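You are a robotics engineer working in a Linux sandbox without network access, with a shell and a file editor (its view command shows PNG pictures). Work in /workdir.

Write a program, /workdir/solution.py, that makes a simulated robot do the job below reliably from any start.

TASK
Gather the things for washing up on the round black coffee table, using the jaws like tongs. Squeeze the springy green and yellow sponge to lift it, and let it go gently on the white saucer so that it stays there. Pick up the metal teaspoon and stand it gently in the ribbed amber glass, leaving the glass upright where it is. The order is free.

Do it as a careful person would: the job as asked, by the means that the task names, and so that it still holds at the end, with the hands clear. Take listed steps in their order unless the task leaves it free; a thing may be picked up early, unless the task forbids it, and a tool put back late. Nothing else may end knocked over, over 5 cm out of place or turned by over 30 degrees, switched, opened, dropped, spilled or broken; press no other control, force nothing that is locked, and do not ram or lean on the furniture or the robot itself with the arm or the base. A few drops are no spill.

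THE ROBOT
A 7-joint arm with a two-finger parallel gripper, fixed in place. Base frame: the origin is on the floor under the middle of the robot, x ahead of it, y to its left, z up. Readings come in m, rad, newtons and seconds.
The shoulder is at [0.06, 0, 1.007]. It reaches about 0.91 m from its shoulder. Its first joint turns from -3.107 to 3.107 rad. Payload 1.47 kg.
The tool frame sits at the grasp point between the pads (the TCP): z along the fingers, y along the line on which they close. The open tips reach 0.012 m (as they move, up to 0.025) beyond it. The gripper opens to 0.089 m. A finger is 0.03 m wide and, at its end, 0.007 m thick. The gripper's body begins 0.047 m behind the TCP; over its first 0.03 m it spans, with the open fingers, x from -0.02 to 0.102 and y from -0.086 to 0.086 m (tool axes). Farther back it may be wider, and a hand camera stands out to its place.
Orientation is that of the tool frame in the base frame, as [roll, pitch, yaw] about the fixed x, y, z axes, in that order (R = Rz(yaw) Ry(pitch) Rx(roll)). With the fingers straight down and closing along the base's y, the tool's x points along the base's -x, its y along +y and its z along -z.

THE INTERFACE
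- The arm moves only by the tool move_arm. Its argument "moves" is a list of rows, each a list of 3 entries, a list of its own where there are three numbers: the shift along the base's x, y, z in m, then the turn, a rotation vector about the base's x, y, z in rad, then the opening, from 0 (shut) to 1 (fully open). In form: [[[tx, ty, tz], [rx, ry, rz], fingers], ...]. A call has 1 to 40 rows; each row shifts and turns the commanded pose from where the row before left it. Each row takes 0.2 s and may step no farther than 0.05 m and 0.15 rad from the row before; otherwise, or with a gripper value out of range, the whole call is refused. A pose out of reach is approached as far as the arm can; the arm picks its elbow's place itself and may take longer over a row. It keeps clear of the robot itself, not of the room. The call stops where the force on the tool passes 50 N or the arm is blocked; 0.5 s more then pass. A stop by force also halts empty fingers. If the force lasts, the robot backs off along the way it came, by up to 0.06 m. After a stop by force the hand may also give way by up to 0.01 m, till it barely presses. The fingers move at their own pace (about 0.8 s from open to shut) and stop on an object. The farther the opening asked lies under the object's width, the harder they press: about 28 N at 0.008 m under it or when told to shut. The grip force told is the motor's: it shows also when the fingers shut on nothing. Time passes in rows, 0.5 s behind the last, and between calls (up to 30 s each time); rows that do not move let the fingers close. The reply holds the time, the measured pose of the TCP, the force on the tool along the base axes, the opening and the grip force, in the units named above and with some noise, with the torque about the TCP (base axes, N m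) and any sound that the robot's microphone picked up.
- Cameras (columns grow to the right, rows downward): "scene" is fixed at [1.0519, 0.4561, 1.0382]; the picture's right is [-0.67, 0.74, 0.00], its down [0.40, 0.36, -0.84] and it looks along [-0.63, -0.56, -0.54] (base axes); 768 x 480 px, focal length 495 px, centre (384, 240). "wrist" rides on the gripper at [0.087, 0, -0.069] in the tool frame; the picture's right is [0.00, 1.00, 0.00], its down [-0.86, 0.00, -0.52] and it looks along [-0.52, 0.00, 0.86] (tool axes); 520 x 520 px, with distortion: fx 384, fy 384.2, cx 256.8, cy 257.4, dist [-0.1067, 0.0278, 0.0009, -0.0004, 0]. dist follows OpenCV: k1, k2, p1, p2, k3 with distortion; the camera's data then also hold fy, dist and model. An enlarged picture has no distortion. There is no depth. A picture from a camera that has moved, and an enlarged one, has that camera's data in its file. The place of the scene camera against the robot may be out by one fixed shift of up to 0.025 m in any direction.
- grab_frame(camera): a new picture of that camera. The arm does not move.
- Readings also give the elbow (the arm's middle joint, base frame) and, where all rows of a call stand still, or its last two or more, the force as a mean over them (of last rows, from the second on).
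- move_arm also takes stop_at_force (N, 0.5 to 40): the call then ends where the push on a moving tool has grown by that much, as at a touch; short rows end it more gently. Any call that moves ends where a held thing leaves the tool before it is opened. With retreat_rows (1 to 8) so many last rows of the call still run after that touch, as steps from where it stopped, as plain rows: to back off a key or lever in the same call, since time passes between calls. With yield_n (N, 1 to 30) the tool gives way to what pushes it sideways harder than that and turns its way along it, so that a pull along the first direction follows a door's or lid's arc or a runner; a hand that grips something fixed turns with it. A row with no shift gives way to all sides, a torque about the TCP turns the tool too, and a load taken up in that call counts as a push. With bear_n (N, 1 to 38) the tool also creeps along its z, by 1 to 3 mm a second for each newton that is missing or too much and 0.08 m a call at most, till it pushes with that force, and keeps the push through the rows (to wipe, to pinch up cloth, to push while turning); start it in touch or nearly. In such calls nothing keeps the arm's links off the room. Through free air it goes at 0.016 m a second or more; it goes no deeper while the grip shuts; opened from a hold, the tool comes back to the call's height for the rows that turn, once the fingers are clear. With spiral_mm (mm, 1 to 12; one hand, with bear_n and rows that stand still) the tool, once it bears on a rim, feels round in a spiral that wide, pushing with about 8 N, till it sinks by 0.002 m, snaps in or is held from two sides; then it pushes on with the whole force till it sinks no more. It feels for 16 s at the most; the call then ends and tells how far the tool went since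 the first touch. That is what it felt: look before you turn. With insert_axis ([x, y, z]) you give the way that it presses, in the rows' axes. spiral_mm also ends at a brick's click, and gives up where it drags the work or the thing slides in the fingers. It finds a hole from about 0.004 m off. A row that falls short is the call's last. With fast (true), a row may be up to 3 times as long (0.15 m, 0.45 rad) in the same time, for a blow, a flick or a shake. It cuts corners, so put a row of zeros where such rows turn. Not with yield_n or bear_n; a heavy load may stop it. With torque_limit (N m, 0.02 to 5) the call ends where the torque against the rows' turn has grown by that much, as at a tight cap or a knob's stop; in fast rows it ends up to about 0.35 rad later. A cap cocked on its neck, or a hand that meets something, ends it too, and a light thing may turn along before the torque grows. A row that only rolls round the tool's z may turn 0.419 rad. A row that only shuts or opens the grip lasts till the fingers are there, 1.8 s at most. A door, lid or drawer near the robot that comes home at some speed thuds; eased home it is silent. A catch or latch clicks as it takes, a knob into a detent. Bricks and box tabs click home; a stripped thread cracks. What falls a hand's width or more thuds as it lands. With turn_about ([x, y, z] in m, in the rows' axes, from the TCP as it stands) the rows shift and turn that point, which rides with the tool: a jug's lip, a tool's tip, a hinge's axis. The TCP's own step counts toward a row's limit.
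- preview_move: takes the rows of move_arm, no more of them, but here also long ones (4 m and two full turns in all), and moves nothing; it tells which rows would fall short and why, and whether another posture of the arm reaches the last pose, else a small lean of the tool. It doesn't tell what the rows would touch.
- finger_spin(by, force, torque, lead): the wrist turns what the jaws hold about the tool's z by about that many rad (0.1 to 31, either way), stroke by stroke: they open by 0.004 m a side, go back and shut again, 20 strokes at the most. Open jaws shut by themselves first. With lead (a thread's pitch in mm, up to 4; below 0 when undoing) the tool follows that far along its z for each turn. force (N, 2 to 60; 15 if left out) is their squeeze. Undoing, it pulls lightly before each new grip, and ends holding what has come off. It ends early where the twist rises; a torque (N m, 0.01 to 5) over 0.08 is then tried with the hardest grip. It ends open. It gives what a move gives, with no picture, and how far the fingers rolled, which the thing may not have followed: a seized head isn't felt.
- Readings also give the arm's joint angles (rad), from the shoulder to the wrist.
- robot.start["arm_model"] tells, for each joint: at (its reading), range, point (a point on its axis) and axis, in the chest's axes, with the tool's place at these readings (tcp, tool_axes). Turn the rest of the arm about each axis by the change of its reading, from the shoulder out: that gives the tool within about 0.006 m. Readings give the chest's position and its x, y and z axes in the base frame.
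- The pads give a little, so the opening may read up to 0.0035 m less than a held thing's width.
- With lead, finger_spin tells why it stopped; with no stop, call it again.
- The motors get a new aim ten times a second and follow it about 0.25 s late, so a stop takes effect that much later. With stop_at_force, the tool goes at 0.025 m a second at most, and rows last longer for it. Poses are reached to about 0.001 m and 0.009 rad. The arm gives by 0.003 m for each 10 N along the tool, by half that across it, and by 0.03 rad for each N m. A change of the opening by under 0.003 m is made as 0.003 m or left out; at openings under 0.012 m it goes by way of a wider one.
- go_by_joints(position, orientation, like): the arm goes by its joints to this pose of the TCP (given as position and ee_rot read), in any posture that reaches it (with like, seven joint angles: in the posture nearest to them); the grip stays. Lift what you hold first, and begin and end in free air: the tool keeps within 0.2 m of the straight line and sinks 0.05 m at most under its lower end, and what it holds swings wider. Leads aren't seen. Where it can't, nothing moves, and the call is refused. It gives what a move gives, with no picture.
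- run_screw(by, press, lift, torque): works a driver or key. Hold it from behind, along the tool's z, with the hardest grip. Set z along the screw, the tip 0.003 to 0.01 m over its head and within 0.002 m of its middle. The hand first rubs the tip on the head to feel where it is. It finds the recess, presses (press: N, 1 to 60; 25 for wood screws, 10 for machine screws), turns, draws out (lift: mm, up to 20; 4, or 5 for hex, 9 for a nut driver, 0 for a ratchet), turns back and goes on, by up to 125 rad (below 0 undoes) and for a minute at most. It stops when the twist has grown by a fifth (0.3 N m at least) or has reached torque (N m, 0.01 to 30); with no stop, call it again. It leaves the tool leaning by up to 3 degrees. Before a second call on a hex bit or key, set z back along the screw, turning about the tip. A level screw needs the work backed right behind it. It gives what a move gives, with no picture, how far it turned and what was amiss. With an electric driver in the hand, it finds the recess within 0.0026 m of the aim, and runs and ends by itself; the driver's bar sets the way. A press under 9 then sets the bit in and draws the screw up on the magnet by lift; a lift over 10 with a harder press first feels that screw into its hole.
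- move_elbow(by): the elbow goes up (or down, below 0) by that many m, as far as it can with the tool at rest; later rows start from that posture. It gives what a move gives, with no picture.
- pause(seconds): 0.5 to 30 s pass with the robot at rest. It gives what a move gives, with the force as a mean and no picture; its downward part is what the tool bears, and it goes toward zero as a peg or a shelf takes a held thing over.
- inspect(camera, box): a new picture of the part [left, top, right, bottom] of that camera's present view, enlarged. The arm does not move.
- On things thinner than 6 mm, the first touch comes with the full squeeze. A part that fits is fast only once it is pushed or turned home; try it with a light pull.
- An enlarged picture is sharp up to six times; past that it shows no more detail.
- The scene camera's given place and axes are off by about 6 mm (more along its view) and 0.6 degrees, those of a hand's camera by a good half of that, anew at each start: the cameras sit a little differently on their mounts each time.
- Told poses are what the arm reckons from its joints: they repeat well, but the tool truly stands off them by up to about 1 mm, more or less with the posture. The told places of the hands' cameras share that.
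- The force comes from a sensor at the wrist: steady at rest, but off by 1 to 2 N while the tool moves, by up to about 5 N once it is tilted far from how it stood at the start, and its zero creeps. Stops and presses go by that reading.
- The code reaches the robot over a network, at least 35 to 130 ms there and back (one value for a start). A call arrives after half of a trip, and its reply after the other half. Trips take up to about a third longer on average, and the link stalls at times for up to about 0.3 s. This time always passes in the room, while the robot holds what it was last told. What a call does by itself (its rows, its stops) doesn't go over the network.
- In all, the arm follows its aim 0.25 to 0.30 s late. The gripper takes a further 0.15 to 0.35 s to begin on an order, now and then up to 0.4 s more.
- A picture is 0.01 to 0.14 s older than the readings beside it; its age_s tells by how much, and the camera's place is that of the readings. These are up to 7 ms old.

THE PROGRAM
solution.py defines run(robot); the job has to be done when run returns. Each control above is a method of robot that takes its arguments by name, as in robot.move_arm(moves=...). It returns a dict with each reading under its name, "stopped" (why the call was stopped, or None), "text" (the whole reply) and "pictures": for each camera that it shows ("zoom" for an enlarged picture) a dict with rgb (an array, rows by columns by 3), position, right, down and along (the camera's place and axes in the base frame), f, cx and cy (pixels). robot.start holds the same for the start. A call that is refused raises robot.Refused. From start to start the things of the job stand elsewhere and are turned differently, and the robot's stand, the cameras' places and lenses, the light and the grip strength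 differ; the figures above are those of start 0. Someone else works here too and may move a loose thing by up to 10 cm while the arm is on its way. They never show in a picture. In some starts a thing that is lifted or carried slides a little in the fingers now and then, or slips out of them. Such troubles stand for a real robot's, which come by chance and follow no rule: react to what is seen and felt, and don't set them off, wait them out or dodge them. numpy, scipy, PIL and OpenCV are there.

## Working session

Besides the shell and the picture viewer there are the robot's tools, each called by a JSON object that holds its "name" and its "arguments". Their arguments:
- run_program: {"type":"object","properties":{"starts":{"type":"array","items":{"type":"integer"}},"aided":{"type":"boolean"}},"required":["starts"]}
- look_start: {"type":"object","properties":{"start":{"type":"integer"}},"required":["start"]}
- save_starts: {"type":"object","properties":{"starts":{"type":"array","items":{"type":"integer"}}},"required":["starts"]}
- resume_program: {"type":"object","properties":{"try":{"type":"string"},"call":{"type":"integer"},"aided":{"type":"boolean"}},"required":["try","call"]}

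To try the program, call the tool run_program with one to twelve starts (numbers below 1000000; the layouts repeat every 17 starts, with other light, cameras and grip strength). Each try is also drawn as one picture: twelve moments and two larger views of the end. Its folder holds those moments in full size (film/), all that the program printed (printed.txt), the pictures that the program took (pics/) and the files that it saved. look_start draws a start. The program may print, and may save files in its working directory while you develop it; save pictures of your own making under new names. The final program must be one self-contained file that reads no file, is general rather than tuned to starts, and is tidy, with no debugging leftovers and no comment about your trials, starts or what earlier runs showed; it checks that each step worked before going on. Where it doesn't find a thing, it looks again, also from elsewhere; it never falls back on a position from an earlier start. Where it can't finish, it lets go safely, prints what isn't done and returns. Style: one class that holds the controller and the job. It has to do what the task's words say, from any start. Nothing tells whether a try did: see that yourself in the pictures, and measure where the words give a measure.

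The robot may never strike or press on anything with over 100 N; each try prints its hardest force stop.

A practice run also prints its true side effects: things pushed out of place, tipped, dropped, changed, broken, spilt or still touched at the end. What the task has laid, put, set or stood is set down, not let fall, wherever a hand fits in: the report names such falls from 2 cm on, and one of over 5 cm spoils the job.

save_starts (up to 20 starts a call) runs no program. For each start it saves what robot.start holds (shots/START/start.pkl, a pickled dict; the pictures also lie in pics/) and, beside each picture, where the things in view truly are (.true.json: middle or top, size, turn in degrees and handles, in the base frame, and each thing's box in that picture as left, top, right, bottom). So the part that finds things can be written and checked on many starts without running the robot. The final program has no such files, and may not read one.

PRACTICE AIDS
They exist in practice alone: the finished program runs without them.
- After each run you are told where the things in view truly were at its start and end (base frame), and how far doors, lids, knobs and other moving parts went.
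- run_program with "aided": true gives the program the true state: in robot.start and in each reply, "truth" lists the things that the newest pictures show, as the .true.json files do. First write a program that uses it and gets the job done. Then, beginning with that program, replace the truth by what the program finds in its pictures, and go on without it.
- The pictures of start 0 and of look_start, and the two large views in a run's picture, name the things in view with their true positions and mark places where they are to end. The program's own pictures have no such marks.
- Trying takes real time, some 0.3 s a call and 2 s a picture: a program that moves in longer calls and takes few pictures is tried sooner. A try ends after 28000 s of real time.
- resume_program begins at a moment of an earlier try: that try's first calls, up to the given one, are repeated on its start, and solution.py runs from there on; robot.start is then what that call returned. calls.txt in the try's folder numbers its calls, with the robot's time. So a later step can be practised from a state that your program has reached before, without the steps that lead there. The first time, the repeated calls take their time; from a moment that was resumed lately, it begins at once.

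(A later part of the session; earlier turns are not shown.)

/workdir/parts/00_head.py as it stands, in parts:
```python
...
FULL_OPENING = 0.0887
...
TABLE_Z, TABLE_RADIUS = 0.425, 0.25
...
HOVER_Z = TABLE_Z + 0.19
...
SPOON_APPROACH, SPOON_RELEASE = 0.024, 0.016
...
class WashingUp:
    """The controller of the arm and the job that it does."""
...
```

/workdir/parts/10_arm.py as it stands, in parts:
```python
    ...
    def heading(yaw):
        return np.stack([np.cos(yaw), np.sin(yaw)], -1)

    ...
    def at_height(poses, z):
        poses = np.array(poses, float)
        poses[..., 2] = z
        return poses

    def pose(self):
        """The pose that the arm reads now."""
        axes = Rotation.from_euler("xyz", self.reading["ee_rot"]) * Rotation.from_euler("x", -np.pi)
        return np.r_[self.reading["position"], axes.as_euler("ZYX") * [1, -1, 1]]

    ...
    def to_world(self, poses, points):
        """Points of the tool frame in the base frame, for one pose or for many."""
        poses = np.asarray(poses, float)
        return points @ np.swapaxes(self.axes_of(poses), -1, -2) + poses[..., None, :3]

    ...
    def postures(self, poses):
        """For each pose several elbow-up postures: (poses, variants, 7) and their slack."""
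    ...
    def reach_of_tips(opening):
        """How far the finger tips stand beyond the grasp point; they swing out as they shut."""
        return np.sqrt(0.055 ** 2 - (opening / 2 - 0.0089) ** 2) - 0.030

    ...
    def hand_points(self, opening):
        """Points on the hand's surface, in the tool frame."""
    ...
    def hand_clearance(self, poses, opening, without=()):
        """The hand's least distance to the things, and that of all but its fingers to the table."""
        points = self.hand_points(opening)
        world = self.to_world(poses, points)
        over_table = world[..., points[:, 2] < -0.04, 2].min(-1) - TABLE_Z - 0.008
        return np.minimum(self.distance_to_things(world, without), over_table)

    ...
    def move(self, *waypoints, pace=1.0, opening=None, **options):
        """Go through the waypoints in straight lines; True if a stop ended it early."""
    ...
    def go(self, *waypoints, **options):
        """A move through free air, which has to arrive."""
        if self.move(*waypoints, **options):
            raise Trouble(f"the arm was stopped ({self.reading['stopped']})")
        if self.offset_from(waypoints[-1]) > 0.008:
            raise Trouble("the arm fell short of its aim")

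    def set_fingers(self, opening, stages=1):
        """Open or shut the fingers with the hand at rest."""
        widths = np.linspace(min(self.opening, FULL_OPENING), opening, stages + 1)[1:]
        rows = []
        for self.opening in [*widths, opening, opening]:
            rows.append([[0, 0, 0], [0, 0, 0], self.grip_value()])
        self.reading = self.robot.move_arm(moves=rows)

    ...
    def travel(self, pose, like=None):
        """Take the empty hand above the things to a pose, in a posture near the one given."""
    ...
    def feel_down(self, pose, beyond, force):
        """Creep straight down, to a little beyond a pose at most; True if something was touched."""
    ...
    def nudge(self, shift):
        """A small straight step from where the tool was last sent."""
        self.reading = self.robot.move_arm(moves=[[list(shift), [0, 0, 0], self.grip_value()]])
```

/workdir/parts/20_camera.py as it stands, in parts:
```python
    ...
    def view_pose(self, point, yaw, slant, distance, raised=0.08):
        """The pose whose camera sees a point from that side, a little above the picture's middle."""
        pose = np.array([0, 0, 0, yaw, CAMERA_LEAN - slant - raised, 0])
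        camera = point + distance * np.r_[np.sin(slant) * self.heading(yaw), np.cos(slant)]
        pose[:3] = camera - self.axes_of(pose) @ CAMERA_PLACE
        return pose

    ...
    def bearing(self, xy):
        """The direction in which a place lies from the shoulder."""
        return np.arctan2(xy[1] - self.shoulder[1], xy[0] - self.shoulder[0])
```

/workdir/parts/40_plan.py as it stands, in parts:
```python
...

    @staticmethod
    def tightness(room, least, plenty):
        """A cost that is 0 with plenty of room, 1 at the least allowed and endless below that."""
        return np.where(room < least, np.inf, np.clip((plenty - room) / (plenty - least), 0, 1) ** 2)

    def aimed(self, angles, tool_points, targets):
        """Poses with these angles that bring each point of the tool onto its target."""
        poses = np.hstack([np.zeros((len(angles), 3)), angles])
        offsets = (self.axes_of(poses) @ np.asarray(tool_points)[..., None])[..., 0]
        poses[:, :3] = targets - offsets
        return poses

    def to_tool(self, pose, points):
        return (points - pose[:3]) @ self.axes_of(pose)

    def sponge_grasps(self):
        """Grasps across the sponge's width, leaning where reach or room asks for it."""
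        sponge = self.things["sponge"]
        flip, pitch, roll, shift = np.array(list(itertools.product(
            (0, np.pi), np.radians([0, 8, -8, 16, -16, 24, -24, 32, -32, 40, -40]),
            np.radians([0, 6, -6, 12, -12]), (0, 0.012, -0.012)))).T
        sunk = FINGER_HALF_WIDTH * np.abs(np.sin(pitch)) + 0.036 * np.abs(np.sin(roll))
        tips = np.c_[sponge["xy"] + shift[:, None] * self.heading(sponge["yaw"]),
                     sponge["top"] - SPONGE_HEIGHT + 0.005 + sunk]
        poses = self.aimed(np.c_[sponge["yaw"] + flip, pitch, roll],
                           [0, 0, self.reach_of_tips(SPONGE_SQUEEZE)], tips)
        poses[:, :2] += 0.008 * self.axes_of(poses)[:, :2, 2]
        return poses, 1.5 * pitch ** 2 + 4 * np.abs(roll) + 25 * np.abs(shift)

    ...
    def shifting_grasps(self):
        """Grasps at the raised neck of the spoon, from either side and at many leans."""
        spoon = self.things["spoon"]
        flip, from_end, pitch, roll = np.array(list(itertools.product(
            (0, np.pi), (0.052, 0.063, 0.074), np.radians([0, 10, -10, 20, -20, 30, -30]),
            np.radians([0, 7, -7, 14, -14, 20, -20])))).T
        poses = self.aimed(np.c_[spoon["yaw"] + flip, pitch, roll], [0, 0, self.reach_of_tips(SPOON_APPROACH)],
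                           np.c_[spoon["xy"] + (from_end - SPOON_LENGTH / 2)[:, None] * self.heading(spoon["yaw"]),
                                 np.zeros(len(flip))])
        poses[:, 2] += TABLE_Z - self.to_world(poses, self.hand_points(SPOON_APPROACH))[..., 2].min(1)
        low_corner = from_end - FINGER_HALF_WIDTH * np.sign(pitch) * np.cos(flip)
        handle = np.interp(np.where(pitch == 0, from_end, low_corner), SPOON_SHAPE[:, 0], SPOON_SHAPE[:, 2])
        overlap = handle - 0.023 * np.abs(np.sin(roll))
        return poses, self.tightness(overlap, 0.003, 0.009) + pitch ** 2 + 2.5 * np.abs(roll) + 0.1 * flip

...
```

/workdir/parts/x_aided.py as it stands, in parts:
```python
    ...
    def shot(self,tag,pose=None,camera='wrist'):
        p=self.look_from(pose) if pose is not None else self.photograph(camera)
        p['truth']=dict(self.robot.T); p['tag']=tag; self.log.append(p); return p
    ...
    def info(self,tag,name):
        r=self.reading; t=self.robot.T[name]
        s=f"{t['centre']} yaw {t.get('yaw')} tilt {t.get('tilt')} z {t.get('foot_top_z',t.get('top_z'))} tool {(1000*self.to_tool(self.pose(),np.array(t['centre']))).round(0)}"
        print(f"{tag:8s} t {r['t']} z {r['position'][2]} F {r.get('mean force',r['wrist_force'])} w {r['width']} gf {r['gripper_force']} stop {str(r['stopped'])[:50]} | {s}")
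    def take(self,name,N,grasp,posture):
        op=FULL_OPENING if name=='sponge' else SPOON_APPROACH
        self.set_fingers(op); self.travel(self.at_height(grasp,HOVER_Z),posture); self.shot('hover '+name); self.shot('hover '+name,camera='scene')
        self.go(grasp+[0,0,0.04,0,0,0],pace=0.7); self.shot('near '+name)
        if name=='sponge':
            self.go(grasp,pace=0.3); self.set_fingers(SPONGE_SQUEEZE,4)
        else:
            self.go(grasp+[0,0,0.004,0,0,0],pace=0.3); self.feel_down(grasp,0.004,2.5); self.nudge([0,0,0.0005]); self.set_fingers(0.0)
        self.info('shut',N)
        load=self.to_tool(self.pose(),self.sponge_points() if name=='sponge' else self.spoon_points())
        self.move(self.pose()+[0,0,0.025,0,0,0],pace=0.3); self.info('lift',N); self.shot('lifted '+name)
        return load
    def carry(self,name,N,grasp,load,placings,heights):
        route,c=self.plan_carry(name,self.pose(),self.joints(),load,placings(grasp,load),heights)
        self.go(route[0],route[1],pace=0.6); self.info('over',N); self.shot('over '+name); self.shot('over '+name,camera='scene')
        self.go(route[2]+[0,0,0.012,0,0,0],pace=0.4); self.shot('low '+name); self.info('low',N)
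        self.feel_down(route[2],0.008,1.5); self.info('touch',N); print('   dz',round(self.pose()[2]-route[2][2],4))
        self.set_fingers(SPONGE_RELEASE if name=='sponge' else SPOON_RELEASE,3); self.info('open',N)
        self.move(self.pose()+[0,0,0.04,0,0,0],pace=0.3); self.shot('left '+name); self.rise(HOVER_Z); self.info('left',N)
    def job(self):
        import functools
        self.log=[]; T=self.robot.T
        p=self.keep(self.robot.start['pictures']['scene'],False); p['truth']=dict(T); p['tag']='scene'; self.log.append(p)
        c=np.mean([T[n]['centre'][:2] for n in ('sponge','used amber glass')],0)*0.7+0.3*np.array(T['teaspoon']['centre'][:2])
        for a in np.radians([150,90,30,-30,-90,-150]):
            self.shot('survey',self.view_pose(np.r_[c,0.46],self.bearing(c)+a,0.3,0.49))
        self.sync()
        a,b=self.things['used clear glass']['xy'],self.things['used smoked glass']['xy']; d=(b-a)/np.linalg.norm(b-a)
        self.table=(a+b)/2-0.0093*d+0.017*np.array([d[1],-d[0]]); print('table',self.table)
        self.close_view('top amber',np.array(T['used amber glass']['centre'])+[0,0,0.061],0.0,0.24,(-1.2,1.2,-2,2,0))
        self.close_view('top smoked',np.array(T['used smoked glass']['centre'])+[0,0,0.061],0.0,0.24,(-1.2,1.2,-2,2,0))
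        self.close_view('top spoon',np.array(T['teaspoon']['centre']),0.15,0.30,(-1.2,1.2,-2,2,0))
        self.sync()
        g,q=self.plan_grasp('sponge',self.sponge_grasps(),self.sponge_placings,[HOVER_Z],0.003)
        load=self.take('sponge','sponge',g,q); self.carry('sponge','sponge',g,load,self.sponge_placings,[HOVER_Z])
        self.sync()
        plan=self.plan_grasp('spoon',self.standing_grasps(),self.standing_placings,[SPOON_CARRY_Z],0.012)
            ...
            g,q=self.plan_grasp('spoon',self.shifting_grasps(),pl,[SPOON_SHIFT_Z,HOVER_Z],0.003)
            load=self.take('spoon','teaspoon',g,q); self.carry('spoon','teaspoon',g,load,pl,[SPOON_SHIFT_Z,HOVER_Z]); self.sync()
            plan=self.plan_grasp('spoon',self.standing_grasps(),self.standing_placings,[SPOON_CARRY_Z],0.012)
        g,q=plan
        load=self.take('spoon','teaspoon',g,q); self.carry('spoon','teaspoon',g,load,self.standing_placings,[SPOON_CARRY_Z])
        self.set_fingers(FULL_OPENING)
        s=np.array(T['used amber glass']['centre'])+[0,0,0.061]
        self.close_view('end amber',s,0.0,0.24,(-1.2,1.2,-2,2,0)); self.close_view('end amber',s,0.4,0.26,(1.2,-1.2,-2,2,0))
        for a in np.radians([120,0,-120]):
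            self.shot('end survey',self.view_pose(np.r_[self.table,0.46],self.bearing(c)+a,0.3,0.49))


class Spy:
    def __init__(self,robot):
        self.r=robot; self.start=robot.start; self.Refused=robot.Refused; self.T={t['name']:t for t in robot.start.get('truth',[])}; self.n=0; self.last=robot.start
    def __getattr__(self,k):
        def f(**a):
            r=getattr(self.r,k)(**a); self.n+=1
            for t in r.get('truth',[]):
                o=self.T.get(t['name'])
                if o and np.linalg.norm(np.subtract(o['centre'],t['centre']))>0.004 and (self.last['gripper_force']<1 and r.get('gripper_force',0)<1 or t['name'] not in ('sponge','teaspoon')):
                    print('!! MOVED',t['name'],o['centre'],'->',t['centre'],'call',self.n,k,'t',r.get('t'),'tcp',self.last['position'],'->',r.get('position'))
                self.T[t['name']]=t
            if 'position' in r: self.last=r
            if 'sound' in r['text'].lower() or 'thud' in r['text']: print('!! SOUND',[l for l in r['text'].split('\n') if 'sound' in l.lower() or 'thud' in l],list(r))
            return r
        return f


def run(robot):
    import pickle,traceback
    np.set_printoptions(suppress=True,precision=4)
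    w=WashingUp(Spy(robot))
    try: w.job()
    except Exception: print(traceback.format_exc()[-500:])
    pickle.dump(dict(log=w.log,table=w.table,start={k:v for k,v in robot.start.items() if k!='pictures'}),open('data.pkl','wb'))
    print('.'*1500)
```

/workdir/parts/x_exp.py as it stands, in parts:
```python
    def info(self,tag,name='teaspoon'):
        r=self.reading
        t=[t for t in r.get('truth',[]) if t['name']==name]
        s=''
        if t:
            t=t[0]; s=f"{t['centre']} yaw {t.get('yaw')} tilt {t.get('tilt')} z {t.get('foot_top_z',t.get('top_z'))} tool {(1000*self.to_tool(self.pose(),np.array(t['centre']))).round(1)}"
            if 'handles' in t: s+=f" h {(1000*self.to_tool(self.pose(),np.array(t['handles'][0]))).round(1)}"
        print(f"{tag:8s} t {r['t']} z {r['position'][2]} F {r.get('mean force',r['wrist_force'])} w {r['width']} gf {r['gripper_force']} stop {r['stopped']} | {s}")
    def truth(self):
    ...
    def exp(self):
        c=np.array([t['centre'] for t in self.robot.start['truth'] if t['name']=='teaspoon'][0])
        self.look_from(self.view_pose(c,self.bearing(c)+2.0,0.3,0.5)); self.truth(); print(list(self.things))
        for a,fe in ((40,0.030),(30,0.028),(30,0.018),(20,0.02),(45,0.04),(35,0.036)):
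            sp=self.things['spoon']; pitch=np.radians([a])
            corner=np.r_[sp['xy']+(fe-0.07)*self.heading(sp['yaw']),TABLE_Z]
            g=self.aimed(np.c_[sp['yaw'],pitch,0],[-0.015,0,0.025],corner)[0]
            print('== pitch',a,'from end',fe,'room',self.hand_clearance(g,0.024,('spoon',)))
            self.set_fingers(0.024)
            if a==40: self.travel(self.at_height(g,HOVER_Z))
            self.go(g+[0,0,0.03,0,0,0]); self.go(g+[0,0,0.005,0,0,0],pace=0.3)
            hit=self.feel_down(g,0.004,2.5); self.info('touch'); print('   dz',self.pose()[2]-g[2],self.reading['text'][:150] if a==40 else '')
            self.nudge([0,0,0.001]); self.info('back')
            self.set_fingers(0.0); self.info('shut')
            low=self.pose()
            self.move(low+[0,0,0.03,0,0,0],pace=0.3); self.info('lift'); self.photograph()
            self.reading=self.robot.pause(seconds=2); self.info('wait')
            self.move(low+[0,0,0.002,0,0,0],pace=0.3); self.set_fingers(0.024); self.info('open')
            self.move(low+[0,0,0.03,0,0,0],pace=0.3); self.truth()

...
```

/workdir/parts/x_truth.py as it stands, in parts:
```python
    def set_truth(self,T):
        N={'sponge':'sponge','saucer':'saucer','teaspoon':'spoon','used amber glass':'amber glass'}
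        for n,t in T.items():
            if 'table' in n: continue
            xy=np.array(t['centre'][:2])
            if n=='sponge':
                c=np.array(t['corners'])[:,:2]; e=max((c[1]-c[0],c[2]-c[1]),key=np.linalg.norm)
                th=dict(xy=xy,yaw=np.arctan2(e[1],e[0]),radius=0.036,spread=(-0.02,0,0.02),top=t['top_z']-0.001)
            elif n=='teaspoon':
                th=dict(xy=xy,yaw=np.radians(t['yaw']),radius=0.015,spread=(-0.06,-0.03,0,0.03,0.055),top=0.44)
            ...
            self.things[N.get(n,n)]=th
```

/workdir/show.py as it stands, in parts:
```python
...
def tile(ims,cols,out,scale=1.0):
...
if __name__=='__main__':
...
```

```bash
cd /workdir; for d in runs/006*; do echo $d; grep -v '^\.\.\.' $d/printed.txt; done
```

```text
runs/006_start0
table [ 0.641  -0.0269]
shut     t 60.9 z 0.4597 F [-0.03, -0.41, 1.36] w 0.0496 gf 5.7 stop None | [0.698, 0.164, 0.441] yaw None tilt None z 0.457 tool [-12.   0.  19.]
lift     t 62.3 z 0.4836 F [0.0, -0.1, 0.0] w 0.0492 gf 5.1 stop None | [0.698, 0.163, 0.461] yaw None tilt None z 0.479 tool [-12.   0.  23.]
over     t 66.5 z 0.6149 F [-0.2, -0.9, -0.1] w 0.0492 gf 5.1 stop None | [0.514, 0.073, 0.593] yaw None tilt None z 0.61 tool [-12.   1.  23.]
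low      t 69.3 z 0.4829 F [0.1, -0.6, 0.1] w 0.0492 gf 4.7 stop None | [0.513, 0.073, 0.46] yaw None tilt None z 0.478 tool [-11.   1.  24.]
touch    t 74.7 z 0.4715 F [0.0, -0.9, 1.1] w 0.0496 gf 5.6 stop stopped in row 18: the force on the tool changed b | [0.512, 0.073, 0.451] yaw None tilt None z 0.468 tool [-12.   0.  21.]
   dz 0.0007
open     t 77.1 z 0.4712 F [0.14, -0.4, 0.34] w 0.0781 gf 0.1 stop None | [0.511, 0.074, 0.452] yaw None tilt None z 0.468 tool [-12.  -1.  19.]
left     t 80.3 z 0.6157 F [-0.3, -0.3, -0.1] w 0.0781 gf 0.0 stop None | [0.511, 0.074, 0.452] yaw None tilt None z 0.468 tool [-12. -30. 161.]
shut     t 97.0 z 0.4504 F [0.04, -0.2, -0.05] w 0.0065 gf 26.8 stop None | [0.653, -0.039, 0.432] yaw 135.0 tilt 0 z [0.425, 0.439] tool [-5. -0. 18.]
lift     t 98.2 z 0.4755 F [0.3, -0.3, -0.1] w 0.0065 gf 27.3 stop None | [0.653, -0.04, 0.457] yaw 135.0 tilt 3 z [0.449, 0.465] tool [-5. -0. 19.]
over     t 110.9 z 0.4853 F [0.0, -0.1, -0.7] w 0.0065 gf 26.9 stop None | [0.661, -0.087, 0.467] yaw -75.0 tilt 4 z [0.459, 0.476] tool [-5.  0. 18.]
low      t 112.1 z 0.4636 F [0.2, -0.1, -0.5] w 0.0065 gf 27.3 stop None | [0.66, -0.086, 0.445] yaw -75.0 tilt 4 z [0.436, 0.454] tool [-5.  1. 19.]
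touch    t 117.5 z 0.4505 F [0.0, -0.6, 0.5] w 0.0065 gf 26.8 stop stopped in row 18: the force on the tool changed b | [0.661, -0.086, 0.433] yaw -75.0 tilt 4 z [0.424, 0.441] tool [-6. -0. 17.]
   dz 0.0001
open     t 119.1 z 0.4505 F [0.06, -0.54, 0.32] w 0.016 gf 0.0 stop None | [0.66, -0.086, 0.432] yaw -75.0 tilt 5 z [0.424, 0.44] tool [-6.  1. 19.]
left     t 122.4 z 0.6153 F [0.3, -0.4, 0.0] w 0.016 gf 0.1 stop None | [0.66, -0.086, 0.432] yaw -75.0 tilt 5 z [0.424, 0.44] tool [ -5.  -0. 183.]
shut     t 139.5 z 0.4537 F [0.25, -0.37, 0.36] w 0.008 gf 28.0 stop None | [0.661, -0.087, 0.432] yaw -75.0 tilt 5 z [0.424, 0.44] tool [13. -0. 44.]
lift     t 140.7 z 0.4788 F [0.2, -0.6, -0.4] w 0.008 gf 28.0 stop None | [0.66, -0.087, 0.457] yaw -75.0 tilt 5 z [0.448, 0.465] tool [13. -0. 44.]
over     t 147.9 z 0.6995 F [-0.1, 0.3, -0.5] w 0.008 gf 27.7 stop None | [0.604, -0.208, 0.655] yaw -79.0 tilt 76 z [0.586, 0.725] tool [13. -0. 44.]
low      t 150.7 z 0.5608 F [0.7, -0.7, 0.4] w 0.008 gf 27.8 stop None | [0.605, -0.208, 0.516] yaw -80.0 tilt 75 z [0.447, 0.586] tool [13.  0. 44.]
touch    t 156.0 z 0.5483 F [0.0, -0.2, 0.3] w 0.008 gf 27.9 stop stopped in row 18: the force on the tool changed b | [0.604, -0.208, 0.504] yaw -80.0 tilt 75 z [0.435, 0.574] tool [12.  0. 44.]
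   dz 0.0002
open     t 157.7 z 0.5483 F [0.04, -0.19, 0.34] w 0.016 gf 0.0 stop None | [0.603, -0.202, 0.501] yaw -81.0 tilt 69 z [0.434, 0.569] tool [ 9.  0. 50.]
left     t 160.2 z 0.6143 F [0.3, 0.0, -0.1] w 0.016 gf 0.0 stop None | [0.603, -0.202, 0.501] yaw -81.0 tilt 69 z [0.434, 0.569] tool [ 42.   0. 107.]
runs/006_start1
table [0.443  0.3491]
shut     t 49.6 z 0.4565 F [0.15, -0.19, 1.95] w 0.0497 gf 6.6 stop None | [0.441, 0.387, 0.441] yaw None tilt None z 0.457 tool [ 1.  0. 16.]
lift     t 50.9 z 0.4798 F [0.2, -0.2, -0.2] w 0.0491 gf 6.0 stop None | [0.44, 0.386, 0.462] yaw None tilt None z 0.478 tool [ 1.  1. 18.]
over     t 54.5 z 0.6147 F [0.2, -0.3, -0.1] w 0.0491 gf 6.1 stop None | [0.316, 0.45, 0.596] yaw None tilt None z 0.613 tool [ 1.  0. 19.]
low      t 57.3 z 0.4794 F [0.2, -0.4, 0.1] w 0.0491 gf 5.8 stop None | [0.314, 0.45, 0.461] yaw None tilt None z 0.478 tool [ 1.  1. 18.]
touch    t 62.8 z 0.4675 F [-0.1, -0.2, 1.1] w 0.0491 gf 6.7 stop stopped in row 18: the force on the tool changed b | [0.315, 0.45, 0.451] yaw None tilt None z 0.467 tool [ 1.  1. 17.]
   dz 0.0
open     t 65.0 z 0.4673 F [0.07, -0.28, 0.19] w 0.078 gf 0.1 stop None | [0.315, 0.45, 0.452] yaw None tilt None z 0.468 tool [ 1.  1. 15.]
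left     t 68.3 z 0.6144 F [0.0, -0.1, 0.0] w 0.078 gf 0.1 stop None | [0.315, 0.45, 0.452] yaw None tilt None z 0.468 tool [ 21.   2. 161.]
shut     t 84.1 z 0.457 F [-0.29, -0.34, -0.77] w 0.0056 gf 26.4 stop None | [0.461, 0.156, 0.432] yaw 29.0 tilt 11 z [0.422, 0.442] tool [-1.  0. 30.]
lift     t 85.6 z 0.4828 F [-0.1, -0.2, -0.7] w 0.0 gf 20.8 stop stopped in row 3: the held thing left the tool; th | [0.458, 0.156, 0.432] yaw 29.0 tilt 18 z [0.421, 0.444] tool [ 9.  4. 54.]
over     t 92.3 z 0.6149 F [0.5, -0.7, -1.5] w 0.0 gf 20.7 stop None | [0.458, 0.156, 0.432] yaw 29.0 tilt 18 z [0.421, 0.444] tool [131. 149. 103.]
low      t 95.3 z 0.4686 F [0.6, -0.6, -1.1] w 0.0 gf 20.9 stop None | [0.458, 0.156, 0.432] yaw 29.0 tilt 18 z [0.421, 0.444] tool [ 58. 119. -20.]
touch    t 101.4 z 0.4537 F [0.3, -0.8, -1.1] w 0.0 gf 20.7 stop stopped in row 21: the force on the tool changed b | [0.458, 0.156, 0.432] yaw 29.0 tilt 18 z [0.421, 0.444] tool [ 52. 115. -33.]
   dz -0.0033
open     t 103.9 z 0.4544 F [0.79, -0.07, 0.97] w 0.0156 gf 0.0 stop None | [0.458, 0.156, 0.432] yaw 29.0 tilt 18 z [0.421, 0.444] tool [ 51. 116. -33.]
left     t 107.2 z 0.615 F [0.7, -0.6, -1.6] w 0.0156 gf 0.0 stop None | [0.458, 0.156, 0.432] yaw 29.0 tilt 18 z [0.421, 0.444] tool [132. 150. 102.]
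Traceback (most recent call last):
  File "solution.py", line 662, in run
    try: w.job()
         ~~~~~^^
  File "solution.py", line 632, in job
    g,q=plan
    ^^^
TypeError: cannot unpack non-iterable NoneType object
```

```bash
cd /workdir; python3 - <<'E'
p='/workdir/parts/40_plan.py'; s=open(p).read()
s=s.replace('''    def to_tool(self, pose, points):''','''    @staticmethod
    def across(yaw, pitch, roll):
        """Angles of a hand that leans along and round a lying thing and still shuts square across it."""
        return Rotation.from_euler("ZXY", np.c_[yaw, roll, -pitch]).as_euler("ZYX") * [1, -1, 1]

    def to_tool(self, pose, points):''')
s=s.replace('self.aimed(np.c_[sponge["yaw"] + flip, pitch, roll],','self.aimed(self.across(sponge["yaw"] + flip, pitch, roll),')
s=s.replace('''self.aimed(np.c_[spoon["yaw"] + flip, pitch, roll], [0, 0, self.reach_of_tips(SPOON_APPROACH)],''','''self.aimed(self.across(spoon["yaw"] + flip, pitch, roll), [0, 0, self.reach_of_tips(SPOON_APPROACH)],''')
open(p,'w').write(s)
s=open('/workdir/parts/x_exp.py').read()
a=s.index('        for a,fe in'); b=s.index("            self.set_fingers(0.024)\n")
s=s[:a]+'''        for k,(a,r,fe) in enumerate(((0,14,0.074),(0,-20,0.074),(30,14,0.074),(30,0,0.063),(-25,0,0.063),(-25,10,0.07),(0,7,0.052),(45,0,0.074))):
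            sp=self.things['spoon']
            g=self.aimed(self.across(sp['yaw'],np.radians([a]),np.radians(r)),[0,0,0.025],np.r_[sp['xy']+(fe-0.07)*self.heading(sp['yaw']),0])[0]
            g[2]+=TABLE_Z-self.to_world(g,self.hand_points(0.024))[:,2].min()
            room=self.hand_clearance(g,0.024,('spoon',)); print('== pitch',a,'roll',r,'from end',fe,'room',room)
            if room<0.003 or self.postures(g)[1].max()<0.05: continue
            self.set_fingers(0.024)
            if k==0: self.travel(self.at_height(g,HOVER_Z))
            self.go(g+[0,0,0.03,0,0,0]); self.go(g+[0,0,0.004,0,0,0],pace=0.4)
            hit=self.feel_down(g,0.004,2.5)
            self.nudge([0,0,0.0005])
            self.set_fingers(0.0); self.info('shut')
            low=self.pose()
            self.move(low+[0,0,0.03,0,0,0],pace=0.3); self.info('lift')
            self.move(low+[0,0,0.001,0,0,0],pace=0.3); self.set_fingers(0.016); self.info('open')
            self.move(low+[0,0,0.03,0,0,0],pace=0.3); self.set_truth({t['name']:t for t in self.reading['truth']})

def run(robot):
    np.set_printoptions(suppress=True)
    WashingUp(robot).exp()
'''
s=s.replace('''f"{tag:8s} t {r['t']} z {r['position'][2]} F {r.get('mean force',r['wrist_force'])} w {r['width']} gf {r['gripper_force']} stop {r['stopped']} | {s}"''','''f"{tag:5s} w {r['width']} stop {str(r['stopped'])[:40]} | {s}"''').replace(" z {t.get('foot_top_z',t.get('top_z'))}","").replace("if 'handles' in t:","if 0:")
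open('/workdir/parts/x_exp.py','w').write(s)
E
./build.sh parts/00_head.py parts/10_arm.py parts/20_camera.py parts/40_plan.py parts/x_truth.py parts/x_exp.py
```

```text
615 solution.py
```

{"name": "run_program", "arguments": {"starts": [4], "aided": true}}

```text
start 4: the program ran to its end; ended at 123 s after 83 calls; force stops 0; side effects: none; picture: runs/007_start4/film.png
truly, at the start (base frame, m): sponge middle [0.503, 0.061, 0.441]; saucer middle [0.635, 0.154, 0.435], turned -135.0 degrees; teaspoon middle [0.506, 0.295, 0.432], turned 132.0 degrees; used amber glass middle [0.505, 0.444, 0.486], turned -123.0 degrees; used smoked glass middle [0.371, 0.162, 0.486], turned -135.0 degrees; used paper cup middle [0.374, 0.263, 0.464], turned -15.0 degrees
truly, at the end (base frame, m): sponge middle [0.503, 0.061, 0.441]; saucer middle [0.635, 0.154, 0.435], turned -135.0 degrees; teaspoon middle [0.5, 0.281, 0.432], turned 118.0 degrees; used amber glass middle [0.505, 0.444, 0.486], turned -123.0 degrees; used paper cup middle [0.374, 0.263, 0.464], turned -15.0 degrees; used clear glass middle [0.641, 0.309, 0.484], turned -135.0 degrees; used smoked glass middle [0.371, 0.162, 0.486], turned -135.0 degrees; round coffee table middle [0.506, 0.255, 0.212], turned -135.0 degrees
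['sponge', 'saucer', 'spoon', 'amber glass', 'used paper cup', 'used smoked glass', 'used clear glass']
== pitch 0 roll 14 from end 0.074 room 0.009806877162856643
shut  w 0.0068 stop None | [0.507, 0.296, 0.432] yaw 132.0 tilt 15 tool [-3.7  0.2 22.3]
lift  w 0.0065 stop None | [0.506, 0.295, 0.462] yaw 133.0 tilt 17 tool [-4.3 -0.1 22.4]
open  w 0.0161 stop None | [0.507, 0.295, 0.432] yaw 132.0 tilt 18 tool [-4.2 -0.8 24. ]
== pitch 0 roll -20 from end 0.074 room 0.01868077930812848
shut  w 0.0031 stop None | [0.505, 0.292, 0.435] yaw 143.0 tilt 69 tool [-4.1 -3.  21.6]
lift  w 0.0 stop stopped in row 3: the held thing left th | [0.504, 0.288, 0.432] yaw 140.0 tilt 13 tool [ -6.7 -16.2  50.5]
open  w 0.0155 stop None | [0.499, 0.281, 0.432] yaw 146.0 tilt 4 tool [ -7.1 -18.2  23.9]
== pitch 30 roll 14 from end 0.074 room -0.004654594722783678
== pitch 30 roll 0 from end 0.063 room 0.020977995151668004
shut  w 0.0071 stop None | [0.495, 0.277, 0.432] yaw 142.0 tilt 13 tool [ 5.1  0.7 28.7]
lift  w 0.0071 stop None | [0.494, 0.277, 0.463] yaw 142.0 tilt 16 tool [ 5.7  0.2 28.4]
open  w 0.0161 stop None | [0.495, 0.276, 0.432] yaw 141.0 tilt 13 tool [ 4.4  0.2 29.5]
== pitch -25 roll 0 from end 0.063 room 0.012725857826949996
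shut  w 0.0065 stop None | [0.495, 0.277, 0.432] yaw 139.0 tilt 10 tool [ 7.2  0.4 21.2]
lift  w 0.0065 stop None | [0.495, 0.277, 0.462] yaw 139.0 tilt 10 tool [ 6.8  0.6 21.4]
open  w 0.0161 stop None | [0.496, 0.277, 0.432] yaw 139.0 tilt 13 tool [ 6.7  1.  22.6]
== pitch -25 roll 10 from end 0.07 room 0.012512352336288281
shut  w 0.0056 stop None | [0.497, 0.278, 0.432] yaw 135.0 tilt 14 tool [ 0.7  1.4 27.1]
lift  w 0.0056 stop None | [0.496, 0.278, 0.463] yaw 134.0 tilt 15 tool [ 0.8  1.  26.7]
open  w 0.0161 stop None | [0.497, 0.277, 0.432] yaw 134.0 tilt 13 tool [ 0.7  0.4 27.9]
== pitch 0 roll 7 from end 0.052 room 0.028128710012682974
shut  w 0.0028 stop None | [0.499, 0.28, 0.435] yaw 124.0 tilt 81 tool [18.   2.5 17.3]
lift  w 0.0028 stop None | [0.499, 0.28, 0.466] yaw 124.0 tilt 79 tool [18.5  2.4 16. ]
open  w 0.0161 stop None | [0.5, 0.281, 0.432] yaw 118.0 tilt 0 tool [18.2  4.7 21.2]
== pitch 45 roll 0 from end 0.074 room 0.02377879587281867
shut  w 0.0065 stop None | [0.5, 0.281, 0.432] yaw 118.0 tilt 0 tool [-5.7  0.1 24.5]
lift  w 0.0065 stop None | [0.5, 0.28, 0.462] yaw 118.0 tilt 0 tool [-6.4  0.3 24.4]
open  w 0.0161 stop None | [0.5, 0.281, 0.432] yaw 118.0 tilt 0 tool [-6.3 -0.3 24.6]
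```

```bash
cd /workdir; head -14 runs/007_start4/printed.txt; python3 - <<'E'
import pickle,sys
sys.path.insert(0,'/workdir')
from show import tile
d=pickle.load(open('/workdir/runs/006_start0/data.pkl','rb'))
L=[p for p in d['log'] if p['on_hand'] and 'survey' not in p['tag']]
print([p['tag'] for p in L])
tile([p['rgb'] for p in L],6,'/tmp/a.png',0.5)
E
```

```text
['sponge', 'saucer', 'spoon', 'amber glass', 'used paper cup', 'used smoked glass', 'used clear glass']
== pitch 0 roll 14 from end 0.074 room 0.009806877162856643
shut  w 0.0068 stop None | [0.507, 0.296, 0.432] yaw 132.0 tilt 15 tool [-3.7  0.2 22.3]
lift  w 0.0065 stop None | [0.506, 0.295, 0.462] yaw 133.0 tilt 17 tool [-4.3 -0.1 22.4]
open  w 0.0161 stop None | [0.507, 0.295, 0.432] yaw 132.0 tilt 18 tool [-4.2 -0.8 24. ]
== pitch 0 roll -20 from end 0.074 room 0.01868077930812848
shut  w 0.0031 stop None | [0.505, 0.292, 0.435] yaw 143.0 tilt 69 tool [-4.1 -3.  21.6]
lift  w 0.0 stop stopped in row 3: the held thing left th | [0.504, 0.288, 0.432] yaw 140.0 tilt 13 tool [ -6.7 -16.2  50.5]
open  w 0.0155 stop None | [0.499, 0.281, 0.432] yaw 146.0 tilt 4 tool [ -7.1 -18.2  23.9]
== pitch 30 roll 14 from end 0.074 room -0.004654594722783678
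== pitch 30 roll 0 from end 0.063 room 0.020977995151668004
shut  w 0.0071 stop None | [0.495, 0.277, 0.432] yaw 142.0 tilt 13 tool [ 5.1  0.7 28.7]
lift  w 0.0071 stop None | [0.494, 0.277, 0.463] yaw 142.0 tilt 16 tool [ 5.7  0.2 28.4]
open  w 0.0161 stop None | [0.495, 0.276, 0.432] yaw 141.0 tilt 13 tool [ 4.4  0.2 29.5]
['top amber', 'top smoked', 'top spoon', 'hover sponge', 'near sponge', 'lifted sponge', 'over sponge', 'low sponge', 'left sponge', 'hover spoon', 'near spoon', 'lifted spoon', 'over spoon', 'low spoon', 'left spoon', 'hover spoon', 'near spoon', 'lifted spoon', 'over spoon', 'low spoon', 'left spoon', 'end amber', 'end amber']
```

View /tmp/a.png

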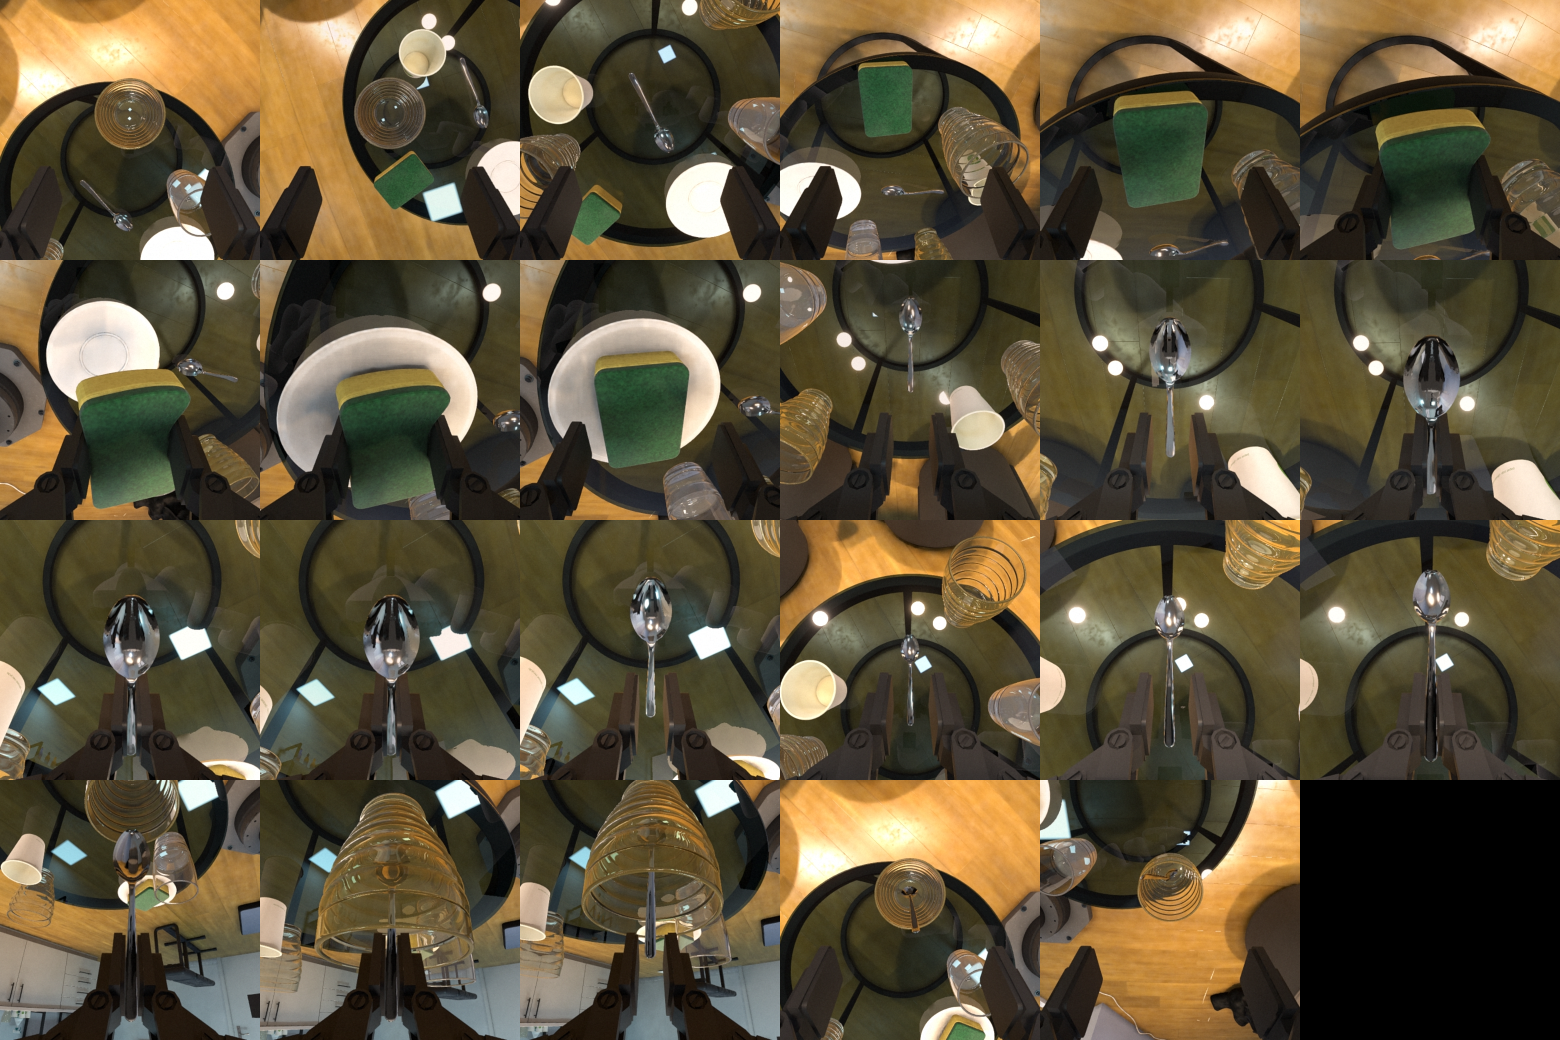

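```bash
cd /workdir; python3 - <<'E'
p='/workdir/parts/40_plan.py'; s=open(p).read()
s=s.replace('''(0, np.pi), (0.052, 0.063, 0.074), np.radians([0, 10, -10, 20, -20, 30, -30]),
            np.radians([0, 7, -7, 14, -14, 20, -20])))).T''','''(0, np.pi), (0.052, 0.063, 0.074), np.radians(np.arange(-50, 51, 10)),
            np.radians([0, 6, -6, 12, -12])))).T''')
s=s.replace('pitch ** 2 + 2.5 * np.abs(roll) + 0.1 * flip','pitch ** 2 + 10 * np.abs(roll) + 0.1 * flip')
open(p,'w').write(s)
p='/workdir/parts/x_aided.py'; s=open(p).read()
s=s.replace('''        print(f"{tag:8s} t''','''        LOG.append(f"{tag:8s} t''').replace("print('   dz',round(self.pose()[2]-route[2][2],4))","LOG.append(f'   dz {self.pose()[2]-route[2][2]:.4f}')").replace("; print('table',self.table)","")
s=s.replace("    print('.'*1500)\n","    open('log.txt','w').write('\\n'.join(LOG)+'\\n')\n").replace("class Spy:","LOG=[]\nclass Spy:")
s=s.replace("""        op=FULL_OPENING if""","""        LOG.append(f'grasp {np.degrees(grasp[3:]).round()}')\n        op=FULL_OPENING if""")
s=s.replace("""        for a in np.radians([120,0,-120]):
            self.shot('end survey',self.view_pose(np.r_[self.table,0.46],self.bearing(c)+a,0.3,0.49))
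""","")
s=s.replace("; self.shot('left '+name)","").replace("; self.shot('low '+name)","")
s=s.replace("            if 'position' in r: self.last=r\n","            if 'position' in r: self.last=r\n            if r['stopped'] and 'as much as' not in r['stopped']: print('!! STOP',self.n,r['stopped'][:60])\n")
s=s.replace("print(traceback.format_exc()[-500:])","print(traceback.format_exc()[-200:])")
open(p,'w').write(s)
E
python3 /tmp/k.py | grep -A2 -E '^(1|2|11|7|4)$'; ./build.sh parts/00_head.py parts/10_arm.py parts/20_camera.py parts/40_plan.py parts/x_truth.py parts/x_aided.py
```

```text
1
   shift g [-143.   40.    0.] room 0.011 q4 0.86 q7 2.84 place [-60.  40.   0.] move 0.16 h 0.61 z 0.432 cost 3.85  0.5s
   stand g [120.  50.   0.] room 0.021 q4 0.96 q7 -2.58 place [ 90. -25.  -0.] move 0.14 h 0.70 z 0.437 cost 0.10  0.3s
2
   shift g [56. -0.  0.] room 0.014 q4 1.62 q7 -0.57 place [90. -0.  0.] move 0.11 h 0.48 z 0.432 cost 0.93  1.0s
   stand g [90. 45.  0.] room 0.036 q4 1.46 q7 -2.30 place [120. -30.  -0.] move 0.29 h 0.70 z 0.437 cost 0.19  0.5s
--
4
   stand g [132.  40.   0.] room 0.011 q4 0.92 q7 -2.57 place [130. -35.  -0.] move 0.18 h 0.70 z 0.437 cost 0.35  0.4s
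5
--
7
   stand g [-137.   45.    0.] room 0.010 q4 0.99 q7 2.91 place [-140.  -30.   -0.] move 0.14 h 0.70 z 0.437 cost 0.64  0.1s
8
--
11
   shift g [ 44. -20.   0.] room 0.024 q4 1.23 q7 -0.36 place [-60. -20.   0.] move 0.09 h 0.61 z 0.432 cost 3.23  0.5s
   stand g [-60.  45.   0.] room 0.033 q4 1.01 q7 2.46 place [-60. -30.  -0.] move 0.17 h 0.70 z 0.437 cost 0.12  0.2s
671 solution.py
```

{"name": "run_program", "arguments": {"starts": [18,3,6,7,10,11,14,15], "aided": true}}

```text
start 18: the program ran to its end; ended at 178 s after 110 calls; force stops 0; side effects: none; picture: runs/008_start18/film.png
truly, at the start (base frame, m): sponge middle [0.44, 0.387, 0.441]; saucer middle [0.314, 0.45, 0.435], turned 45.0 degrees; teaspoon middle [0.462, 0.155, 0.432], turned 37.0 degrees; used amber glass middle [0.398, 0.218, 0.486], turned -126.0 degrees; used paper cup middle [0.575, 0.34, 0.464], turned 165.0 degrees; used smoked glass middle [0.578, 0.442, 0.486], turned 45.0 degrees
truly, at the end (base frame, m): sponge middle [0.314, 0.451, 0.452]; saucer middle [0.314, 0.45, 0.435], turned 45.0 degrees; teaspoon middle [0.397, 0.202, 0.502], turned 89.0 degrees; used amber glass middle [0.398, 0.218, 0.486], turned -126.0 degrees; used clear glass middle [0.308, 0.295, 0.484], turned 45.0 degrees; used paper cup middle [0.575, 0.34, 0.464], turned 165.0 degrees; used smoked glass middle [0.578, 0.442, 0.486], turned 45.0 degrees; round coffee table middle [0.443, 0.349, 0.212], turned 45.0 degrees

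start 3: the program ran to its end; ended at 171 s after 114 calls; force stops 0; side effects: none; picture: runs/008_start3/film.png
truly, at the start (base frame, m): sponge middle [0.471, 0.218, 0.441]; saucer middle [0.625, 0.285, 0.435], turned -135.0 degrees; teaspoon middle [0.484, 0.399, 0.432], turned -45.0 degrees; used amber glass middle [0.481, 0.538, 0.486], turned -39.0 degrees
truly, at the end (base frame, m): sponge middle [0.625, 0.285, 0.452]; saucer middle [0.625, 0.285, 0.435], turned -135.0 degrees; teaspoon middle [0.496, 0.532, 0.501], turned 159.0 degrees; used amber glass middle [0.481, 0.538, 0.486], turned -39.0 degrees; used clear glass middle [0.631, 0.44, 0.484], turned -135.0 degrees; used paper cup middle [0.364, 0.395, 0.464], turned -15.0 degrees; used smoked glass middle [0.361, 0.293, 0.486], turned -135.0 degrees; round coffee table middle [0.496, 0.386, 0.212], turned -135.0 degrees

start 6: the program ran to its end; ended at 173 s after 110 calls; force stops 0; side effects: none; picture: runs/008_start6/film.png
truly, at the start (base frame, m): sponge middle [0.53, 0.338, 0.441]; saucer middle [0.351, 0.267, 0.435], turned 45.0 degrees; teaspoon middle [0.493, 0.154, 0.432], turned 135.0 degrees; used amber glass middle [0.476, 0.026, 0.486], turned -43.0 degrees
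truly, at the end (base frame, m): sponge middle [0.352, 0.268, 0.452]; saucer middle [0.351, 0.267, 0.435], turned 45.0 degrees; teaspoon middle [0.467, 0.04, 0.502], turned -63.0 degrees; used amber glass middle [0.476, 0.026, 0.486], turned -43.0 degrees; used clear glass middle [0.345, 0.112, 0.484], turned 45.0 degrees; used paper cup middle [0.613, 0.157, 0.464], turned 165.0 degrees; used smoked glass middle [0.616, 0.259, 0.486], turned 45.0 degrees; round coffee table middle [0.48, 0.166, 0.212], turned 45.0 degrees

start 7: the program ran to its end; ended at 168 s after 109 calls; force stops 0; side effects: none; picture: runs/008_start7/film.png
truly, at the start (base frame, m): sponge middle [0.438, 0.535, 0.441]; saucer middle [0.32, 0.444, 0.435], turned 45.0 degrees; teaspoon middle [0.357, 0.218, 0.432], turned -137.0 degrees; used amber glass middle [0.511, 0.174, 0.486], turned 147.0 degrees
truly, at the end (base frame, m): sponge middle [0.32, 0.444, 0.452]; saucer middle [0.32, 0.444, 0.435], turned 45.0 degrees; teaspoon middle [0.498, 0.184, 0.502], turned -38.0 degrees; used amber glass middle [0.511, 0.174, 0.486], turned 147.0 degrees; used paper cup middle [0.582, 0.334, 0.464], turned 165.0 degrees; used clear glass middle [0.314, 0.289, 0.484], turned 45.0 degrees; used smoked glass middle [0.585, 0.436, 0.486], turned 45.0 degrees; round coffee table middle [0.449, 0.343, 0.212], turned 45.0 degrees

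start 10: the program ran to its end; ended at 159 s after 108 calls; force stops 0; side effects: none; picture: runs/008_start10/film.png
truly, at the start (base frame, m): sponge middle [0.488, 0.289, 0.441]; saucer middle [0.409, 0.123, 0.435], turned 90.0 degrees; teaspoon middle [0.589, 0.143, 0.432], turned -180.0 degrees; used amber glass middle [0.737, 0.075, 0.486], turned -158.0 degrees; used smoked glass middle [0.602, 0.305, 0.486], turned 90.0 degrees
truly, at the end (base frame, m): sponge middle [0.409, 0.124, 0.452]; saucer middle [0.409, 0.123, 0.435], turned 90.0 degrees; teaspoon middle [0.747, 0.062, 0.502], turned 130.0 degrees; used amber glass middle [0.737, 0.075, 0.486], turned -158.0 degrees; used paper cup middle [0.672, 0.231, 0.464], turned -150.0 degrees; used clear glass middle [0.515, 0.009, 0.484], turned 90.0 degrees; used smoked glass middle [0.602, 0.305, 0.486], turned 90.0 degrees; round coffee table middle [0.572, 0.143, 0.212], turned 90.0 degrees

start 11: the program ran to its end; ended at 134 s after 91 calls; force stops 0; side effects: none; picture: runs/008_start11/film.png
truly, at the start (base frame, m): sponge middle [0.618, 0.371, 0.441]; saucer middle [0.466, 0.298, 0.435], turned 45.0 degrees; teaspoon middle [0.547, 0.12, 0.432], turned 44.0 degrees; used amber glass middle [0.588, 0.006, 0.486], turned -165.0 degrees; used clear glass middle [0.46, 0.143, 0.484], turned 45.0 degrees
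truly, at the end (base frame, m): sponge middle [0.466, 0.299, 0.452]; saucer middle [0.466, 0.298, 0.435], turned 45.0 degrees; teaspoon middle [0.629, 0.15, 0.432], turned -59.0 degrees; used amber glass middle [0.588, 0.006, 0.486], turned -165.0 degrees; used paper cup middle [0.727, 0.189, 0.464], turned 165.0 degrees; used clear glass middle [0.46, 0.143, 0.484], turned 45.0 degrees; used smoked glass middle [0.73, 0.29, 0.486], turned 45.0 degrees; round coffee table middle [0.595, 0.197, 0.212], turned 45.0 degrees
!! STOP 91 stopped in row 5: the held thing left the tool; the commande
 raise Trouble(f"the arm was stopped ({self.reading['stopped']})")
<run_path>.Trouble: the arm was stopped (stopped in row 5: the held thing left the tool; the commanded pose is now the measured one)

start 14: the program ran to its end; ended at 141 s after 96 calls; force stops 0; side effects: none; picture: runs/008_start14/film.png
truly, at the start (base frame, m): sponge middle [0.636, 0.412, 0.441]; saucer middle [0.499, 0.344, 0.435], turned 45.0 degrees; teaspoon middle [0.613, 0.204, 0.432], turned -132.0 degrees; used amber glass middle [0.598, 0.059, 0.486], turned -77.0 degrees; used clear glass middle [0.493, 0.189, 0.484], turned 45.0 degrees; used paper cup middle [0.76, 0.235, 0.464], turned 165.0 degrees; used smoked glass middle [0.763, 0.336, 0.486], turned 45.0 degrees
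truly, at the end (base frame, m): sponge middle [0.5, 0.345, 0.452]; saucer middle [0.499, 0.344, 0.435], turned 45.0 degrees; teaspoon middle [0.629, 0.23, 0.432], turned -47.0 degrees; used amber glass middle [0.598, 0.059, 0.486], turned -77.0 degrees; used clear glass middle [0.493, 0.189, 0.484], turned 45.0 degrees; used paper cup middle [0.76, 0.235, 0.464], turned 165.0 degrees; used smoked glass middle [0.763, 0.336, 0.486], turned 45.0 degrees; round coffee table middle [0.628, 0.243, 0.212], turned 45.0 degrees
!! STOP 96 stopped in row 6: the held thing left the tool; the commande
 raise Trouble(f"the arm was stopped ({self.reading['stopped']})")
<run_path>.Trouble: the arm was stopped (stopped in row 6: the held thing left the tool; the commanded pose is now the measured one)

start 15: the program ran to its end; ended at 159 s after 111 calls; force stops 0; side effects: none; picture: runs/008_start15/film.png
truly, at the start (base frame, m): sponge middle [0.544, 0.255, 0.441]; saucer middle [0.404, 0.178, 0.435], turned 45.0 degrees; teaspoon middle [0.6, -0.097, 0.432], turned 31.0 degrees; used amber glass middle [0.472, -0.069, 0.486], turned 154.0 degrees; used clear glass middle [0.398, 0.024, 0.484], turned 45.0 degrees
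truly, at the end (base frame, m): sponge middle [0.405, 0.179, 0.452]; saucer middle [0.404, 0.178, 0.435], turned 45.0 degrees; teaspoon middle [0.459, -0.079, 0.502], turned 40.0 degrees; used amber glass middle [0.472, -0.069, 0.486], turned 154.0 degrees; used clear glass middle [0.398, 0.024, 0.484], turned 45.0 degrees; used paper cup middle [0.666, 0.069, 0.464], turned 165.0 degrees; used smoked glass middle [0.669, 0.171, 0.486], turned 45.0 degrees; round coffee table middle [0.533, 0.078, 0.212], turned 45.0 degrees
```

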